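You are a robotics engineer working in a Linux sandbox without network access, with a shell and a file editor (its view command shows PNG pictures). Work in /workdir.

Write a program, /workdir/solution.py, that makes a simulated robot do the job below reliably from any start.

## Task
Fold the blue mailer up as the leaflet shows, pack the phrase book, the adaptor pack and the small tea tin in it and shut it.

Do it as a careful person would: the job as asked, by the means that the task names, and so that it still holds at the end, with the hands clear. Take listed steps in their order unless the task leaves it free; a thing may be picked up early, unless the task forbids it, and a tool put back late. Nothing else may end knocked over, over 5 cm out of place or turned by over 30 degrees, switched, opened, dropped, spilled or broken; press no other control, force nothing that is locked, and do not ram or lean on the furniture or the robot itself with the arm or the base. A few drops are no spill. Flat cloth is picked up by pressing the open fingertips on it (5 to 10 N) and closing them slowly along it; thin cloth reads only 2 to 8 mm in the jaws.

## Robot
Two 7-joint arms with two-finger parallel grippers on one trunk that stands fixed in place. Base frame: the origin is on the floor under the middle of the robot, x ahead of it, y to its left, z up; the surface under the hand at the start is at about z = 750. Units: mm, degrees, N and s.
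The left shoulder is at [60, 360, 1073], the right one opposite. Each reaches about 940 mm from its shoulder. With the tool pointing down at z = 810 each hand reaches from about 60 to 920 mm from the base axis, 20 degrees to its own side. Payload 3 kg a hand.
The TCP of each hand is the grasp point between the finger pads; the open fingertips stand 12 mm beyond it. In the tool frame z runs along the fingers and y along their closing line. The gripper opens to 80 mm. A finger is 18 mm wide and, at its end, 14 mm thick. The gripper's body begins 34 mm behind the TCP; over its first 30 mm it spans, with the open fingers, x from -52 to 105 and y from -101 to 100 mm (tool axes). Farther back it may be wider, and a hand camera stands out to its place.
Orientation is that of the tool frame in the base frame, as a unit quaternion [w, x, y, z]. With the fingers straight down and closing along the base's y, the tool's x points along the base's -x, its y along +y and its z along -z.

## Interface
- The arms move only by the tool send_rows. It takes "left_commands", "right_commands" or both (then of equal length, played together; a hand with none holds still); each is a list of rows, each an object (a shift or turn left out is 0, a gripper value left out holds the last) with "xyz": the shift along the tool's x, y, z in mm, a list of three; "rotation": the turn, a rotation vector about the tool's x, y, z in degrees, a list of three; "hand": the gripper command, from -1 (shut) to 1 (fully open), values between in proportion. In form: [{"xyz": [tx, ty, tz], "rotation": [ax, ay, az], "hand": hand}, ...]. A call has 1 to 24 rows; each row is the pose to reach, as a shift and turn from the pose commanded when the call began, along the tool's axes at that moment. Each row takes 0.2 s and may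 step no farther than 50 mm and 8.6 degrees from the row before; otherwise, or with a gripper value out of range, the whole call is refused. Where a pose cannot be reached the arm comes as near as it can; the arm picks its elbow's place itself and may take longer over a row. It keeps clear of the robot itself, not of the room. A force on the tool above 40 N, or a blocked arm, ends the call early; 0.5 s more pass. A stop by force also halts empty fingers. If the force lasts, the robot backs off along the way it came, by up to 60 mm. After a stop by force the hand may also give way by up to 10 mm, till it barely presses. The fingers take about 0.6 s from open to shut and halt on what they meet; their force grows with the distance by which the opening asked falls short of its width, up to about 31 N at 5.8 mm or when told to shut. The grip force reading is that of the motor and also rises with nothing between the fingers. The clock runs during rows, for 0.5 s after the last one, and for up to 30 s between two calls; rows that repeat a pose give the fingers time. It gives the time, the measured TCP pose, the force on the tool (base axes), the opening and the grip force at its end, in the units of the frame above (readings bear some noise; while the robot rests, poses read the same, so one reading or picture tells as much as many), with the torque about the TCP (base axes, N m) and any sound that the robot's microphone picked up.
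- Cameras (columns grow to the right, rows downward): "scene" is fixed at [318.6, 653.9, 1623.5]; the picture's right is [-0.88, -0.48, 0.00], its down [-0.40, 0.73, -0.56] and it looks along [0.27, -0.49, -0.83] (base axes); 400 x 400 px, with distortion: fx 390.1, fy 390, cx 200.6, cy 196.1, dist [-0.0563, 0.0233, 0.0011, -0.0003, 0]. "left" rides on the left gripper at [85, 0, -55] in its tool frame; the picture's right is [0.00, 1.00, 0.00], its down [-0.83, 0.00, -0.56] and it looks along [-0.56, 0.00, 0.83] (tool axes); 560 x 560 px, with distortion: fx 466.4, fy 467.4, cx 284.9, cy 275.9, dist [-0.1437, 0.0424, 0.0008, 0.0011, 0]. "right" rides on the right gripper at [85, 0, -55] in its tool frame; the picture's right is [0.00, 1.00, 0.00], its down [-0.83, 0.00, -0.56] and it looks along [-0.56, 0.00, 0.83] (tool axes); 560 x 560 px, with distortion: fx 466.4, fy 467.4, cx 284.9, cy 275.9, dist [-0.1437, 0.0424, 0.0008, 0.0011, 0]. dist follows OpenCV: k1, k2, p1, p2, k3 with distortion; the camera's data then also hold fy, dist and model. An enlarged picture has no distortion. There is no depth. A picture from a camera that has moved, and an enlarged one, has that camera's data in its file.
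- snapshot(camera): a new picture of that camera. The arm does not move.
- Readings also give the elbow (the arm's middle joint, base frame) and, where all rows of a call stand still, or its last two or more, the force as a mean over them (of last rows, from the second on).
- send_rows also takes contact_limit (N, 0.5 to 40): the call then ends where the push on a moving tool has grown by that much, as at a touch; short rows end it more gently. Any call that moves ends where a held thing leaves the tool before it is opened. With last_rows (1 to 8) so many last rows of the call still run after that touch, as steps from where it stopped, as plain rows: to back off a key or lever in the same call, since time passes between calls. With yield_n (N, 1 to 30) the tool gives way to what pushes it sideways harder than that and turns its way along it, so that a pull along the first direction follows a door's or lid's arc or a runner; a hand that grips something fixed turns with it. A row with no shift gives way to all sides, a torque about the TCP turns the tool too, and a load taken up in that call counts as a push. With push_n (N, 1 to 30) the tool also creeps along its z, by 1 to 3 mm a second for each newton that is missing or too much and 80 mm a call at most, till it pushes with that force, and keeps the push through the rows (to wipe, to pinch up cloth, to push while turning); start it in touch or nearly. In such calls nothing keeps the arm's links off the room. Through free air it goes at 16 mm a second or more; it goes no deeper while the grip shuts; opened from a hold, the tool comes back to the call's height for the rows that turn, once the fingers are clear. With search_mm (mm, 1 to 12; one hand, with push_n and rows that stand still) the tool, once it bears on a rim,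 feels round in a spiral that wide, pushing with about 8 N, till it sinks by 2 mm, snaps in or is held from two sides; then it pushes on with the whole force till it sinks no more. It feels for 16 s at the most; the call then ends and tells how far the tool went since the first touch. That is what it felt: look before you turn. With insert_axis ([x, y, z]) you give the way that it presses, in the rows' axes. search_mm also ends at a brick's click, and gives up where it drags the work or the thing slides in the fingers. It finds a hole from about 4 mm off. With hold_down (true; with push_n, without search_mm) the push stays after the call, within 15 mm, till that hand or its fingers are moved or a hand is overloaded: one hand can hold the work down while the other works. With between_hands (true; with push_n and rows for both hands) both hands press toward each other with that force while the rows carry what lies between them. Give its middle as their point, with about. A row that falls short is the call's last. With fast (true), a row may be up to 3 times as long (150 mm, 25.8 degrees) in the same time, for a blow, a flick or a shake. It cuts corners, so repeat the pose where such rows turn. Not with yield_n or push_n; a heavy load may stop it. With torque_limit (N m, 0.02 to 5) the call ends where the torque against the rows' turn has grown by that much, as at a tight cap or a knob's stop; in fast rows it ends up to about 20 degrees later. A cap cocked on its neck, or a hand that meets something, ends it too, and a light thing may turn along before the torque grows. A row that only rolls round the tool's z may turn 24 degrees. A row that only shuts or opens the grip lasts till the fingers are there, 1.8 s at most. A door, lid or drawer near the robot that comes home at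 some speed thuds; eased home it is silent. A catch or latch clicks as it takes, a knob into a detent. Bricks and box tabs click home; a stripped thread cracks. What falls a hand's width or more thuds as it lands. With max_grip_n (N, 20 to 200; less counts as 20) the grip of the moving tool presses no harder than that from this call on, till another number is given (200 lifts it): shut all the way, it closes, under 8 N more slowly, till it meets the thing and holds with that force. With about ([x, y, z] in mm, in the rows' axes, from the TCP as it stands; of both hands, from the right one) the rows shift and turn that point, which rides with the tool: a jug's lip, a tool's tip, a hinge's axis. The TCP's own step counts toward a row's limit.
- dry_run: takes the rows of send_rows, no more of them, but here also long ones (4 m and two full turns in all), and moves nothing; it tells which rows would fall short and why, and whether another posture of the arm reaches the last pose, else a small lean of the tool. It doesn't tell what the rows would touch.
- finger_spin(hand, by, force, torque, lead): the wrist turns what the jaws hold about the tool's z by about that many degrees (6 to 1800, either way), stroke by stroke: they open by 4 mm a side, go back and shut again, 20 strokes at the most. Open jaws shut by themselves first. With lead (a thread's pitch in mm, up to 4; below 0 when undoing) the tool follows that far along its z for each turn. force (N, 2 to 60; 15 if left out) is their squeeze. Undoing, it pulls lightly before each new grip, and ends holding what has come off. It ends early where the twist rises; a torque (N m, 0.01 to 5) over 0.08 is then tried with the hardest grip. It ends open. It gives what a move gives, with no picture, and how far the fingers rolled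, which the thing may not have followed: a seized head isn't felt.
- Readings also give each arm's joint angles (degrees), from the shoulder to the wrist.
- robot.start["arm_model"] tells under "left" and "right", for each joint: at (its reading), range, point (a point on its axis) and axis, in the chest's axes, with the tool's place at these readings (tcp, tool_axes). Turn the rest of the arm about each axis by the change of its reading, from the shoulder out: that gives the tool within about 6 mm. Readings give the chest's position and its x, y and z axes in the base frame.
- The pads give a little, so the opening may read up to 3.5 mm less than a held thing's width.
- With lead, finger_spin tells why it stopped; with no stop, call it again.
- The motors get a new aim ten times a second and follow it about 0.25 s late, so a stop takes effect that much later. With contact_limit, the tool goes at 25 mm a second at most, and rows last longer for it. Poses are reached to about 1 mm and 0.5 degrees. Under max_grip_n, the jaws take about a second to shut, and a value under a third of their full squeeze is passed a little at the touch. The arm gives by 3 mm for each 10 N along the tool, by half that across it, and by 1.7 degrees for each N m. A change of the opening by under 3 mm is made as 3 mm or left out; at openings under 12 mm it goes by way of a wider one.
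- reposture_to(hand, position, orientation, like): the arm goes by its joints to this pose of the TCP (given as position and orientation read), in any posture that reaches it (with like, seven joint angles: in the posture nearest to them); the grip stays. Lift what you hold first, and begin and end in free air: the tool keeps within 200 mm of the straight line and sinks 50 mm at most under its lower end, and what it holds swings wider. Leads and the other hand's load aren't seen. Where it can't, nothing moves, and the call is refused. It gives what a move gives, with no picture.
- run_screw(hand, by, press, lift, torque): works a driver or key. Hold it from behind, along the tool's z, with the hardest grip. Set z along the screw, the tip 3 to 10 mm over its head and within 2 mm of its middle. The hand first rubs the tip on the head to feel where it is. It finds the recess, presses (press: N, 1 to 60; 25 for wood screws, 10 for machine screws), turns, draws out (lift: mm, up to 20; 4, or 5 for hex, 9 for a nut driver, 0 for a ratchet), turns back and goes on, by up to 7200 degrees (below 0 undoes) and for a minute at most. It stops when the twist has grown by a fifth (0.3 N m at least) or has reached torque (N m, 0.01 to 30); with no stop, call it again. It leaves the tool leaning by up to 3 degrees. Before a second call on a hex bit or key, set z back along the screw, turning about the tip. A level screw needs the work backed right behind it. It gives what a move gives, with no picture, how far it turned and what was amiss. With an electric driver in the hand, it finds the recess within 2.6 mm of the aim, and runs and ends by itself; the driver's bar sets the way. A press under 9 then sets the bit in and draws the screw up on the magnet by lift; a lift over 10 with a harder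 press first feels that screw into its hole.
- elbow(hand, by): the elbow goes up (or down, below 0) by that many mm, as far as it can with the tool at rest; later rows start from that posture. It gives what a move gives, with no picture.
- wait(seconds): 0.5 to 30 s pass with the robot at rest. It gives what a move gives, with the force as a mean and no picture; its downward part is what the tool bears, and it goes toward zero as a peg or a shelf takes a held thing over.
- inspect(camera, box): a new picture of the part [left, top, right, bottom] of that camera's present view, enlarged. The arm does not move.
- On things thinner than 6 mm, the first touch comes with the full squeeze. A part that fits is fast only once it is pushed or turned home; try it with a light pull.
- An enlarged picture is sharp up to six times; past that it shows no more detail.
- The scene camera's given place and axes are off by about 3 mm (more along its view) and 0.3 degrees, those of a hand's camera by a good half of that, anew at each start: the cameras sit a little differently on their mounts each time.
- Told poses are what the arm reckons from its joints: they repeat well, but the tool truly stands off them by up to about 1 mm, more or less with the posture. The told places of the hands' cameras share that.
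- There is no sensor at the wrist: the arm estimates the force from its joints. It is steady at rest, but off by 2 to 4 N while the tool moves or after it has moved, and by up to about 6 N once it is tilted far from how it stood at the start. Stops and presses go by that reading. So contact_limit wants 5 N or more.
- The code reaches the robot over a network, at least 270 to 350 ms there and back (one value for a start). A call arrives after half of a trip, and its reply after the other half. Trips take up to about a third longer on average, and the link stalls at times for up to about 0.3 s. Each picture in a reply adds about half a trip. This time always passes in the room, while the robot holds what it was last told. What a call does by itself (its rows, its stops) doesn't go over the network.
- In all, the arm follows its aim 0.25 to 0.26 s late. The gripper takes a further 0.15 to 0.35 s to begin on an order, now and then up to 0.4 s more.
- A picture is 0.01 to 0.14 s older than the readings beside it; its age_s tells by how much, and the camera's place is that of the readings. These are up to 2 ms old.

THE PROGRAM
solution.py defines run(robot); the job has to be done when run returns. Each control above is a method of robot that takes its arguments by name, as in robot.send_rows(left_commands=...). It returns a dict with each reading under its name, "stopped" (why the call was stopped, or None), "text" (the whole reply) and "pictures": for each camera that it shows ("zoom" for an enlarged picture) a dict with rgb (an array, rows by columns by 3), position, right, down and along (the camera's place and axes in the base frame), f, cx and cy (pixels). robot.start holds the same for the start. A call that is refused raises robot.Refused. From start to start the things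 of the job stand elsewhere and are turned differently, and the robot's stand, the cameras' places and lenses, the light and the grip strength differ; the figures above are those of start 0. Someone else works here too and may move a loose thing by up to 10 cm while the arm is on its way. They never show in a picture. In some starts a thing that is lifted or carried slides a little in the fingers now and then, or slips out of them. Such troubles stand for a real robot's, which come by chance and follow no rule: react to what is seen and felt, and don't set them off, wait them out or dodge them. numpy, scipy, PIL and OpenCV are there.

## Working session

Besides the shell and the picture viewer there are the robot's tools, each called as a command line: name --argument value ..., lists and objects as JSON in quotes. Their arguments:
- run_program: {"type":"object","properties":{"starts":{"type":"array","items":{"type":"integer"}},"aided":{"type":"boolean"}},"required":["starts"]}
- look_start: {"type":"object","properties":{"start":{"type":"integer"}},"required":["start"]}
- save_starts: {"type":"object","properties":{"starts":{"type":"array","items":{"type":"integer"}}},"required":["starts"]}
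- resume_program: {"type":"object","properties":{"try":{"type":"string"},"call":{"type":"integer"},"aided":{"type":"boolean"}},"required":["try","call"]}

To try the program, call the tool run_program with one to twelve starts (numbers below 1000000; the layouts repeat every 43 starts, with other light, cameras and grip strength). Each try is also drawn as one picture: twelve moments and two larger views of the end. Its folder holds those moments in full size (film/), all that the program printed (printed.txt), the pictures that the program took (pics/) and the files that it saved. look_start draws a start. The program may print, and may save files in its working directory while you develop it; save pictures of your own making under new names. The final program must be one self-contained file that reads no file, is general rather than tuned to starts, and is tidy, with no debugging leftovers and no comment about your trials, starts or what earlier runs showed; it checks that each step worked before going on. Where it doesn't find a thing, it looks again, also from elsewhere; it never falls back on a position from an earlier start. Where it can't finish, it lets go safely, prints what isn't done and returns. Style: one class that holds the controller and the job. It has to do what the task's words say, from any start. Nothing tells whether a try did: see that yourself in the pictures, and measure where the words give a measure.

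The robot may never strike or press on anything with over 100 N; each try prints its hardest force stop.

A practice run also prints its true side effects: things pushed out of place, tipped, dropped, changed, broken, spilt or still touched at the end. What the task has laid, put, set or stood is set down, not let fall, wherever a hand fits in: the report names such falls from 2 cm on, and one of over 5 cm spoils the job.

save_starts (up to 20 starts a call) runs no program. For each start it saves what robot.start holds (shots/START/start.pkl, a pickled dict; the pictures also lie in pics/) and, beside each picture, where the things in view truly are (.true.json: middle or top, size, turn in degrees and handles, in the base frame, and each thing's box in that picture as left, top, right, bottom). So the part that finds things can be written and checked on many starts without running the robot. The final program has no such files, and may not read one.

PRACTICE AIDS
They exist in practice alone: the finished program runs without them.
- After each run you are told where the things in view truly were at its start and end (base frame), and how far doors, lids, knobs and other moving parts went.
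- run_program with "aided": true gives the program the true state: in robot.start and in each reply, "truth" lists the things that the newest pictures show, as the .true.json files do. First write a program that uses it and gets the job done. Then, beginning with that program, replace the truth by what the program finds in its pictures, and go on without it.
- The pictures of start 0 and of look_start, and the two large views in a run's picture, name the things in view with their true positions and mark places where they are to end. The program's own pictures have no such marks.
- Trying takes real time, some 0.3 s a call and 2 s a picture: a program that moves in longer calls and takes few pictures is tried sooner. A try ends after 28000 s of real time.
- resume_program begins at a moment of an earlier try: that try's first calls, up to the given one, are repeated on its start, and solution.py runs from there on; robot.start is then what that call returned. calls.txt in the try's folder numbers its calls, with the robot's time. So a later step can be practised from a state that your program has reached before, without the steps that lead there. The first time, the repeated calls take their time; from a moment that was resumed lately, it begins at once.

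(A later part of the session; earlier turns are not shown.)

```bash
cd /workdir; ls; wc -l tmp/*.py; cat tmp/lib.py
```

```text
pics
runs
shots
solution.py
start0
tmp
   55 tmp/dry.py
    6 tmp/e.py
   90 tmp/geo.py
   26 tmp/kin.py
   17 tmp/lay.py
  152 tmp/lib.py
   17 tmp/mos.py
   14 tmp/q.py
   10 tmp/sh.py
  132 tmp/st.py
   16 tmp/vis.py
  535 total
import numpy as np, pickle
from scipy.spatial.transform import Rotation as Rot
from PIL import Image

def quat(q): return Rot.from_quat([q[1],q[2],q[3],q[0]]).as_matrix()
DOWN=np.diag([-1.,1,-1])
def rz(a): return Rot.from_euler('z',a,degrees=True).as_matrix()
def ry(a): return Rot.from_euler('y',a,degrees=True).as_matrix()
def rx(a): return Rot.from_euler('x',a,degrees=True).as_matrix()
def rv(R): return Rot.from_matrix(R).as_rotvec(degrees=True)
def vr(v): return Rot.from_rotvec(v,degrees=True).as_matrix()
A=lambda *a: np.array(a,float)
sin=lambda a: np.sin(np.radians(a))
cos=lambda a: np.cos(np.radians(a))
class C:
    def __init__(s,robot):
        s.r=robot; s.last=robot.start; s.T={}
        s.P={}; s.sync('left'); s.sync('right'); s.n=0; s.only=None; s.log=[]; s.Q={}; s.dry=False; s.skip=()
        s.truth(robot.start)
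    def sync(s,h):
        s.P[h]=(np.array(s.last[h+'_position']),quat(s.last[h+'_orientation']),s.last[h+'_width'])
    def truth(s,r=None):
        for t in (r or s.last).get('truth') or []: s.T[t['name'].replace('blue mailer ','')]=t
        if 'blue mailer' in s.T:
            m=s.T['blue mailer']; s.o=A(m['centre'][0],m['centre'][1],750); s.M=rz(m['yaw'])
    def path(s,h,way,step=40,rstep=8):
        p0,R0,w0=s.P[h]; out=[]
        sg=1 if h=='left' else -1
        def az(p,R):
            v=np.cross(R[:,2],A(0,0,-1)); n=np.linalg.norm(v)
            x=vr(v/max(n,1e-9)*np.degrees(np.arctan2(n,-R[2,2])))@R[:,0]
            cut=np.degrees(np.arctan2(p[1]-sg*360,p[0]-60))-sg*45
            return (np.degrees(np.arctan2(x[1],x[0]))-cut)%360+cut
        a0,a1=az(p0,R0),az(*way[0][:2])
        if abs(a1-a0)>150:
            way=[(p0+(np.array(way[0][0])-p0)*f,rz(a0+(a1-a0)*f-180)@DOWN) for f in (1/3,2/3)]+list(way)
        for q in way:
            p,R=np.array(q[0],float),q[1]; w=q[2] if len(q)>2 and q[2] is not None else None; v=rv(R0.T@R)
            n=int(max(1,np.ceil(np.linalg.norm(p-p0)/step),np.ceil(np.linalg.norm(v)/rstep)))
            low=lambda f:min((p0+(p-p0)*f+R0@vr(v*f)@A(x,k*((w0 if w is None else w0+(w-w0)*f)/2+14.5),12))[2] for x in (-7,7) for k in (-1,1))-750
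            fs=[0]
            while fs[-1]<1-1e-9:
                f=fs[-1]; g=min(1,f+1/n); z=low(f)
                while low(g)<12 and z-low(g)>max(3,.6*(z-3)) and g-f>1e-3: g=f+(g-f)*.7
                fs.append(g)
            out+=[(p0+(p-p0)*f,R0@vr(v*f),None if w is None else w0+(w-w0)*f) for f in fs[1:]]
            p0,R0,w0=p,R,w0 if w is None else w
        return out
    def go(s,h,*way,w=None,step=40,rstep=8,tag='',soft=False,**kw):
        poses=s.path(h,way,step,rstep)
        while poses:
            ch,poses=poses[:24],poses[24:]
            pa,Ra,wa=s.P[h]; rows=[]
            for q,Q,v in ch:
                r=dict(xyz=list(Ra.T@(q-pa)),rotation=list(rv(Ra.T@Q)))
                v=w if w is not None else v
                if v is not None: r['hand']=float(np.clip(v/40-1,-1,1)); wa=v
                rows.append(r)
            s.last=s.r.send_rows(**{h+'_commands':rows},**kw)
            s.P[h]=(ch[-1][0],ch[-1][1],wa)
            if s.last['stopped']:
                print('STOP',s.last['stopped'][:100]); s.sync(h)
                if not soft: s.rep(h,'stop'); raise SystemExit
                break
            if 'short by' in s.last['text'] or 'out of reach' in s.last['text']: s.sync(h); s.rep(h,'SHORT'); raise SystemExit
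        if tag or s.last['stopped'] or any(k in s.last['text'] for k in ('short','click','sound','heard')): s.rep(h,tag)
        return s.last
    def grip(s,h,w,tag='',n=1,**kw):
        return s.go(h,*[s.P[h][:2]]*n,w=w,tag=tag,**kw)
    def rep(s,h,tag=''):
        L=s.last; f=lambda v:','.join('%.1f'%x for x in v); g=lambda v:','.join('%.0f'%x for x in v)
        o='right' if h=='left' else 'left'
        p=np.array(L[h+'_position']); R=quat(L[h+'_orientation'])
        e=p-s.P[h][0]
        T={t['name'].replace('blue mailer ',''):t for t in L.get('truth') or []}
        m=T.get('blue mailer'); oF=s.M.T@np.array(L[o+'_wrist_force'])
        s.Q=getattr(s,'Q',{}); s.Q.update({''.join(w[0] for w in k.split()):t['now'] for k,t in T.items() if 'now' in t})
        if m:
            Mm=rz(m['yaw']); om=A(m['centre'][0],m['centre'][1],750)
            s.log.append((tag,dict(s.Q),[(Mm.T@(np.array(L[k+'_position'])-om),Mm.T@quat(L[k+'_orientation']),L[k+'_width']) for k in ('left','right')])); pickle.dump(s.log,open('log.pkl','wb'))
        print(f"{tag} {h[0]}",'e',g(s.M.T@e),'r',g(s.M.T@rv(R@s.P[h][1].T)),'F',g(s.M.T@np.array(L[h+'_wrist_force'])),'w%.1f g%.0f'%(L[h+'_width'],L[h+'_grasp_force']),*(('oF',g(oF)) if np.linalg.norm(oF)>3 else ()),*[l[:150] for l in L['text'].split('\n') if 'sound' in l or 'short' in l or 'heard' in l or 'click' in l],
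          '|',*((g(s.M.T@(np.array(m['centre'])-s.o)),'%.0f'%m['yaw'],m['tilt']) if m else ()),' '.join(f"{''.join(w[0] for w in k.split())}={t['now']:.0f}" for k,t in sorted(T.items()) if abs(t.get('now',0))>1.5 and (s.only is None or ''.join(w[0] for w in k.split()) in s.only)))
    def press(s,h,n,rows=3,hold=True):
        s.last=s.r.send_rows(**{h+'_commands':[{}]*rows},push_n=n,hold_down=hold); s.sync(h); s.rep(h,'press')
    def wait(s,h,t=.5,tag='wait'):
        s.last=s.r.wait(seconds=t); s.rep(h,tag)
    def keep(s,name,pic):
        Image.fromarray(pic['rgb']).save(name+'.png'); pickle.dump(pic,open(name+'.pkl','wb'))
    def snap(s,cam,name=None):
        r=s.r.snapshot(camera=cam); s.truth(r); s.last={**s.last,'truth':r['truth']}
        if name: s.keep(name,r['pictures'][cam])
        return r
    def over(s,h,name=None,y=40):
        R=s.tool(-90)@ry(-34).T
        R=ry(34)@DOWN
        s.go(h,(s.W(0,y,340)+A(20,0,0),R),w=80)
        r=s.snap(h,name); print('joints seen',sum('now' in t for t in r['truth']))
    def pt(s,h,pt):
        L=s.last; s.truth(); m=s.T['blue mailer']
        return np.round(rz(m['yaw']).T@(np.array(L[h+'_position'])+quat(L[h+'_orientation'])@A(*pt)-A(m['centre'][0],m['centre'][1],750)),1)
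    def W(s,x,y,z): return s.o+s.M@A(x,y,z)
    def tool(s,cam,lean=0,side=0):
        """orientation in mailer frame: cam = azimuth of camera side; lean>0 leans toward the camera"""
        return s.M@rz(cam)@ry(lean)@rx(side)@np.diag([1.,-1,-1])
    def at(s,x,y,z,R,pt=(0,0,12),w=None):
        return (s.W(x,y,z)-R@A(*pt),R,w)
    def ang(s,n):
        for t in s.last.get('truth') or []:
            if t['name']=='blue mailer '+n: return t['now']
    def drag(s,h,X,Y,yaw,N=7,cam=90,y=20,lean=15):
        s.truth(); T=lambda: s.tool(cam,lean); z=2.5+8*sin(lean)
        s.go(h,s.at(0,y,60,T()),s.at(0,y,16,T()),w=80); s.go(h,s.at(0,y,z-N/2.1,T()),step=4,tag='dragpress')
        o0=s.o.copy(); y0=np.degrees(np.arctan2(s.M[1,0],s.M[0,0])); way=[]
        n=int(max(np.linalg.norm(A(X,Y,750)-o0)/10,abs(yaw-y0)/4))+1
        for f in np.linspace(0,1,n+1)[1:]:
            s.o=o0+(A(X,Y,750)-o0)*f; s.M=rz(y0+(yaw-y0)*f); way.append(s.at(0,y,z-N/2.1,T()))
        s.go(h,*way,tag='drag'); s.go(h,s.at(0,y,30,T()),tag='dragged'); s.truth()
    def free(s,h,d=(0,0,40)):
        p,R,w=s.P[h]; s.go(h,(p+s.M@A(*d),R)); s.sync(h)
    def hold(s,h,x,y,R,N=20,top=80,w=30,only=False):
        pt=min([(5,k*(w/2+14.5),8) for k in (1,-1)],key=lambda p:(R@A(*p))[2]); H=lambda z:s.at(x,y,z+6.9 if z>0 or not s.dry else 7,R,pt)
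        s.go(h,H(top),H(12),w=w); f0=s.last[h+'_wrist_force'][2]
        if only: return
        s.go(h,H(3),H(-1),H(-3),H(-5),step=6)
        d=s.last[h+'_position'][2]-s.P[h][0][2]; k=np.clip((s.last[h+'_wrist_force'][2]-f0)/max(d,.1),1.8,3.5)
        s.go(h,H(-5+d-N/k),step=3,tag='hold')
    def see(s,h,tag='see',cams=('scene',)):
        for cam in cams: s.last={**s.last,'truth':s.r.snapshot(camera=cam)['truth']}; s.rep(h,tag)
    def expect(s,skip=None,**q):
        if s.dry: s.Q.update(q)
        if skip is not None: s.skip=skip.split()
    def go2(s,wl,wr,tag='',step=40,**kw):
        """both hands, waypoints in pairs"""
        P={'left':[],'right':[]}; keep=dict(s.P)
        for a,b in zip(wl,wr):
            seg={h:s.path(h,[q],step) for h,q in (('left',a),('right',b))}; n=max(map(len,seg.values()))
            for h in P:
                P[h]+=seg[h]+[seg[h][-1]]*(n-len(seg[h])); e=seg[h][-1]; s.P[h]=(e[0],e[1],s.P[h][2] if e[2] is None else e[2])
        s.P=keep
        for i in range(0,len(P['left']),24):
            cmd={}
            for h in P:
                pa,Ra,wa=s.P[h]; rows=[]
                for q,Q,v in P[h][i:i+24]:
                    r=dict(xyz=list(Ra.T@(q-pa)),rotation=list(rv(Ra.T@Q)))
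                    if v is not None: r['hand']=float(np.clip(v/40-1,-1,1)); wa=v
                    rows.append(r)
                cmd[h+'_commands']=rows; s.P[h]=(q,Q,wa)
            s.last=s.r.send_rows(**cmd,**kw)
            if s.last['stopped'] or 'short by' in s.last['text']:
                print('STOP',s.last['stopped']); s.sync('left'); s.sync('right'); s.rep('left','stop'); raise SystemExit
        if tag: s.rep('left',tag)
```

```bash
cd /workdir; cat tmp/st.py; cat tmp/e.py; cat tmp/mk.sh
```

```text
def front(c):
    h='right'; g='left'; X=-10
    Rl=c.tool(180,0,1.5); F=(0,46.5,12)
    c.hold(g,X-15,12,c.tool(90,22,10),only=True); c.go(h,c.at(X-15,-122,80,Rl,F),c.at(X-15,-122,15,Rl,F),w=64)
    c.hold(g,X-15,12,c.tool(90,22,10),top=12); c.truth(); c.snap('scene')
    c.go(h,c.at(X-15,-120,.6,Rl,F),step=4); d=6
    c.go(h,c.at(X-15,-113.5+d,.6,Rl,F),step=3,tag='push')
    arc=lambda a,r=57-d: c.at(X-15,-56.5-r*cos(a),.6+r*sin(a)+min(a/10,1)*1.5,Rl,F)
    c.go(h,*[arc(b) for b in np.linspace(0,60,16)[1:]],tag='a60'); c.wait(h,1)
    p,R,w=c.P[h]; c.go(h,(p+c.M@A(0,-10,10),R),(p+c.M@A(0,-40,20),R),tag='off'); c.truth(); c.expect(fw=28,skip='fw')
    R=c.tool(-90,22,0); u=R[:,2]
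    def push(a):
        r=57 if a<68 else 43
        p,_,_=c.at(45,-56.5-r*cos(a)-1.5*sin(a),1.45+r*sin(a)-1.5*cos(a),R,(-8.5,0,np.interp(a,(68,135),(9,11))))
        return (p+u*(min(12,(p+R@A(9,0,12))[2]-753) if a<68 else 0),R)
    c.go(h,(push(22)[0]+c.M@A(0,-15,25),R),(push(22)[0]+c.M@A(0,-10,0),R),w=0)
    for a0,a1 in ((22,45),(50,90),(95,137)): c.go(h,*[push(b) for b in np.linspace(a0,a1,7)],tag='p%d'%a1)
    c.wait(h,4)
    c.go(h,*[push(b) for b in np.linspace(130,70,5)],c.at(45,-120,100,R),tag='rel'); c.expect(fw=81,skip='')
    c.go(g,c.at(X,12,80,c.tool(90,22,10)),c.at(0,200,200,c.tool(180)))
D=lambda a:A(cos(a),sin(a))
def back1(c):
    h='left'; g='right'; c.truth()
    Rl=c.tool(180,0,-1.5); F=(0,-14.5,12)
    c.go(h,c.at(0,288,80,Rl,F),c.at(0,288,15,Rl,F),w=0)
    c.hold(g,0,-5,c.tool(-90,10,10),top=110,N=22); c.truth()
    c.go(h,c.at(0,286,.6,Rl,F),step=4); d=5
    c.go(h,c.at(0,278-d,.6,Rl,F),step=3,tag='push')
    def arc(l):
        b=min(l*.5,4); t=min(l*.37,9)
        v=59*D(b)+109.5*D(b+l)+53*D(b+l+t); v*=1-d/np.linalg.norm(v)
        return c.at(0,56.5+v[0],.6+v[1],Rl,F)
    c.go(h,*[arc(b) for b in np.linspace(0,42,20)[1:]],tag='l42'); c.wait(h,1)
    c.go(h,*[arc(b) for b in (36,30,24,18)],c.at(0,310,70,Rl,F),tag='off'); c.see(h); c.expect(l=19)
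def back2(c):
    h='left'; c.truth(); l=c.Q['l']; B=A(56.5,1.45); c.expect(skip='tf')
    def grip(P,t,r=40,w=None):
        v=P+r*D(t); return c.at(0,v[0],v[1],c.tool(180,0,90-t),(0,0,0),w)
    P=B+59*D(0)+109.5*D(l); E=P+53*D(l+1); e=45
    c.go(h,grip(E,e,45),w=36); c.go(h,grip(E+4*D(e+90),e,-14),step=15,tag='fork')
    c.grip(h,0,'pinch',max_grip_n=200)
    taut=lambda a,t: grip(B+168*D(a),t)
    c.go(h,taut(14,45),taut(30,30),taut(45,32),step=12,tag='r45'); c.expect(bw=70,l=22,tf=-35)
    c.go(h,taut(55,38),taut(65,45),taut(75,52),taut(87,58),step=15,tag='r87'); c.wait(h,2); c.expect(bw=37,l=20,tf=-10)
    c.go(h,taut(75,52),taut(65,48),taut(55,45),step=20,tag='ret'); c.grip(h,24,'open')
    p,R,w=c.P[h]; c.go(h,(p-50*R[:,2],R),tag='out'); c.see(h)
def back3(c):
    h='left'; g='right'; c.truth(); B=A(56.5,1.45); R=c.tool(90,35); F=(-8.5,0,11); c.expect(skip='tf l llw rlw')
    at=lambda v:c.at(0,v[0],v[1],R,F)
    wall=lambda b:at(B+59*D(b)+1.45*D(b-90)-10*D(max(b,55)))
    c.go(h,at((300,150)),at((270,35)),w=0)
    c.hold(g,0,-5,c.tool(-90,10,10),top=12,only=True); c.hold(g,0,-33,c.tool(-90,10,10),top=12,N=24); c.truth()
    b0=c.Q['bw']; c.go(h,at((125,26)),wall(b0-2),step=15,tag='under')
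    for a0,a1 in ((b0,70),(75,100),(105,120),(124,138)): c.expect(bw=a1,l=98-a1); c.go(h,*[wall(b) for b in np.linspace(a0,a1,6)],tag='b%d'%a1)
    c.wait(h,4); c.expect(bw=78,l=-15)
    c.go(h,*[wall(b) for b in (125,110,95,80)],at((110,45)),at((200,45)),step=20,tag='ret'); c.see(h)
def clamp(c,g,x,b=80,N=4):
    """pinch the front wall at x, stand it at b, bear down"""
    c.truth(); f=c.Q['fw']; s=np.sign(x); c.expect(skip='fw')
    def P(a,r=48,dz=0): return c.at(x,-56.5-r*cos(a),1.45+r*sin(a)+dz,c.M@rx(90-a)@c.M.T@c.tool(90-90*s,20 if s>0 else 14),(0,0,0))
    c.go(g,P(f,130),w=30); c.go(g,P(f),step=20); c.grip(g,0,'clamp',max_grip_n=200)
    c.cl=lambda dz=0:P(b,48,dz); c.go(g,c.cl(),step=3); c.expect(fw=b)
def turn(c,g,X,Y,yaw):
    o0=c.o.copy(); y0=np.degrees(np.arctan2(c.M[1,0],c.M[0,0])); way=[]
    for f in (1-np.cos(np.linspace(0,np.pi,25)[1:]))/2:
        c.o=o0+(A(X,Y,750)-o0)*f; c.M=rz(y0+(yaw-y0)*f); way.append(c.cl(-.5))
    if c.dry: c.T.clear(); sk=c.skip; c.skip=list(c.Q)+'floor tf l bw fw'.split()+[a+b for a in 'lr' for b in 'fe be ow wt iw lw'.split()]
    c.go(g,*way,tag='turn')
    if c.dry: c.skip=sk
    c.go(g,c.cl(-4),step=2,tag='bear')
    if not c.dry: c.last=c.r.elbow(hand=g,by=250); print(c.last['left_elbow'],c.last['right_elbow'])
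def ear(c,h,s,k,top=141):
    c.truth(); nm='lr'[s>0]+'fb'[k>0]+'e'; b=c.Q['bw' if k>0 else 'fw']; c.expect(skip='fw')
    ur=A(0,k*cos(b),sin(b)); n=A(0,-k*sin(b),cos(b)); X=A(s,0,0)
    def P(e,d=(0,0,0)):
        R=c.tool(-90+s*np.interp(e,(0,100),(90,0)),np.interp(e,(0,40,100),(28,22,12)),s*np.interp(e,(0,40,90),(4,0,-13))) if k>0 else c.tool(-90,0,-s*13)
        ue=X*cos(e)+n*sin(e); ne=n*cos(e)-X*sin(e); v=(c.M.T@R).T@ne
        w=np.interp(e,(0,70),(60,22)) if k>0 else 0
        p=A(s*90,k*56.5,1.45)+28*ur+(np.interp(e,(0,60),(42,38)) if k>0 else 38)*ue-ne*(1.45+np.abs(v)@A(8,7.25 if k>0 else 14.5,4))+A(*d)
        return c.at(*p,R,(0,-s*(w/2+7.25) if k>0 else 0,8),w)
    e0=-14
    if k>0: c.go(h,P(e0,(s*70,-30,90)),P(e0,(s*45,0,20)),tag='near')
    else: c.go(h,P(e0,(0,0,90)))
    c.go(h,P(e0),step=20,tag='by'); c.expect(skip='fw '+nm)
    c.go(h,*[P(e) for e in np.linspace(e0,top,17)[1:]],tag=nm); c.wait(h,6,''); c.expect(**{nm:86})
    c.go(h,*[P(e) for e in np.linspace(top,70,6)[1:]],P(70,(0,-10,50)),P(70,(s*20,-20,90)),tag='rel'); c.expect(skip='fw')
def side1(c,h,s):
    c.truth(); R=c.tool(-90,0,-s*1.5); F=(0,s*14.5,12); n='lr'[s>0]; c.expect(skip='fw '+n+'iw')
    c.go(h,c.at(s*225,0,70,R,F),c.at(s*225,0,15,R,F),w=0); c.go(h,c.at(s*223,0,.6,R,F),step=4); d=4
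    c.go(h,c.at(s*(215-d),0,.6,R,F),step=3,tag='push')
    def arc(p):
        b=min(p*.4,8); v=59*D(b)+7*D(b+p/2)+56*D(b+p); v*=1-d/np.linalg.norm(v)
        return c.at(s*(93+v[0]),0,.6+v[1],R,F)
    c.go(h,*[arc(p) for p in np.linspace(0,30,9)[1:]],tag='p30'); c.go(h,*[arc(p) for p in np.linspace(30,70,9)[1:]],tag='p70'); c.wait(h,1,'')
    c.go(h,arc(55),arc(40),arc(25),c.at(s*240,0,45,R,F),tag='off'); c.expect(**{n+'wt':10,n+'iw':10})
def side2(c,h,s):
    c.truth(); n='lr'[s>0]; q=lambda k:c.Q.get(n+k,0); c.expect(skip='fw '+' '.join(n+k for k in ('ow','wt','iw')))
    def I(v,t,w): return c.at(s*v[0],-5,v[1],c.tool(-90,0,-s*t),(0,s*(w/2+14.5),12),w)
    def O(v,t,w): return c.at(s*v[0],-5,v[1],c.tool(-90,0,-s*t),(0,-s*w/2,12),w)
    def P(b,p,t,w,r=44):
        K=A(93,1.45)+59*D(b)+7*D(b+p/2); v=K+56*D(b+p)+1.45*D(b+p-90)-(56-r)*D(max(b+p,90-t)); v[1]=max(v[1],3+(29+w)*sin(t))
        return I(v,t,w)
    b0,p0=q('ow'),q('wt')+q('iw'); a=P(b0,p0,15,0)
    c.go(h,(a[0]+c.M@A(s*14,0,15),a[1],0),(a[0]+c.M@A(s*14,0,0),a[1],0),a,step=10,tag='under')
    c.go(h,*[P(b,np.interp(b,(b0,40),(p0,45)),15,0) for b in np.linspace(b0,50,8)[1:]],tag='o50')
    c.go(h,*[P(b,45,15,w) for b,w in zip(np.linspace(50,90,7)[1:],(0,10,20,30,40,45))],tag='o90')
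    c.go(h,*[P(90,p,15,45,40) for p in (55,65,75,85)],tag='p85')
    c.go(h,O((99,48),15,38),O((96,42),15,34),step=5,tag='over')
    c.go(h,O((95,30),10,30),O((95,21),5,26),step=5,tag='down')
    c.go(h,O((95,20),0,18),O((95,20),0,12),step=5,tag='close'); c.go(h,c.at(s*89.7,-5,20,c.tool(-90)),w=0); c.grip(h,0,'click',n=3)
    c.grip(h,24,'open'); R=c.tool(-90); c.go(h,c.at(s*89.7,-5,72,R),tag='up'); c.grip(h,0); c.go(h,c.at(s*89.7,-5,62,R),step=3)
    c.go(h,*[c.P[h][:2]]*10,push_n=24,tag='seat'); c.sync(h); c.go(h,c.at(s*89.7,-5,100,R),tag='done'); c.expect(skip='fw',**{n+'ow':90,n+'wt':90,n+'iw':90})
def park(c,h):
    p,R,w=c.P[h]; sg=1 if h=='left' else -1
    c.go(h,(A(p[0],p[1],max(p[2],900)),R),(A(400,c.o[1]+sg*360,930),DOWN))
def unclamp(c,g):
    c.go(g,c.cl(0),step=3); c.grip(g,26,'unclamp'); p,R,w=c.P[g]; c.go(g,(p-70*R[:,2],R)); c.expect(skip='')
def backhold(c,g,s,N=6):
    c.truth(); b=c.Q['bw']; c.expect(skip='lr'[s>0]+'be')
    P=lambda a,t,d=(0,0,0),w=None: c.at(*(A(s*128,56.5+30*cos(a),1.45+30*sin(a))+d),c.M@rx(-t)@c.M.T@c.tool(90-90*s,25),(0,0,0),w)
    t=min(90-b,15)
    c.go(g,P(b,0,(s*60,-60,110),50),P(b,0,(s*45,-12,20)),tag='near'); c.go(g,P(b,0,(0,-12,0)),P(b,t,w=20),step=20,tag='fork'); c.grip(g,0,'pinch',max_grip_n=200)
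    c.cl=lambda dz=0:P(90,0,(0,0,dz)); c.expect(bw=90); c.go(g,P((b+90)/2,t/2,(0,0,-1)),c.cl(-2),step=3,tag='up'); c.go(g,c.cl(-N),step=2,tag='bear')
def squeeze(c,top=148):
    c.truth(); F=(-8.5,0,11); c.expect(skip='tf l llw rlw')
    def P(k,b,d=(0,0)):
        v=A(56.5,1.45)+46*D(b)+1.45*D(b-90)+d; return c.at(0,k*v[0],v[1],c.tool(90*k,35),F,0)
    c.go('right',P(-1,70,(30,70)),P(-1,70,(15,0))); c.go('left',P(1,60,(30,0)),step=20)
    two=lambda bs,tag:(c.expect(fw=bs[-1],bw=bs[-1],l=min(0,97-bs[-1])),c.go2([P(1,b) for b in bs],[P(-1,b) for b in bs],tag))
    two([68,75,82,90,98,106,114,120],'s120'); two([125,130,134,138],'s138'); two(np.linspace(138,top,5)[1:],'s%d'%top); c.wait('left',8)
    c.expect(bw=83,fw=85,l=-14)
    bs=(135,120,105,95,85,70); c.go2([P(1,b) for b in bs],[P(-1,b) for b in bs],'rel')
def run(robot):
    c=C(robot); c.expect(fw=88,bw=90,l=-16,tf=-14,lfe=90,lbe=90,low=90,lwt=90,liw=90); c.only='fw bw l rfe rbe row rwt riw rlw'.split()
    if c.dry: c.go('right',c.at(218,0,130,c.tool(0,25)),tag='x'); c.go('left',c.at(-60,-30,150,c.tool(-90)),tag='x')
    c.see('left',cams=('left',))
    clamp(c,'left',-66,88); c.go('left',c.cl(-4),step=2,tag='bear'); c.see('right',cams=('right',))
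    ear(c,'right',1,1); ear(c,'right',1,-1); side1(c,'right',1); side2(c,'right',1); unclamp(c,'left'); c.wait('left',3)
cd /workdir; cat tmp/lib.py tmp/st.py tmp/e.py > solution.py
```

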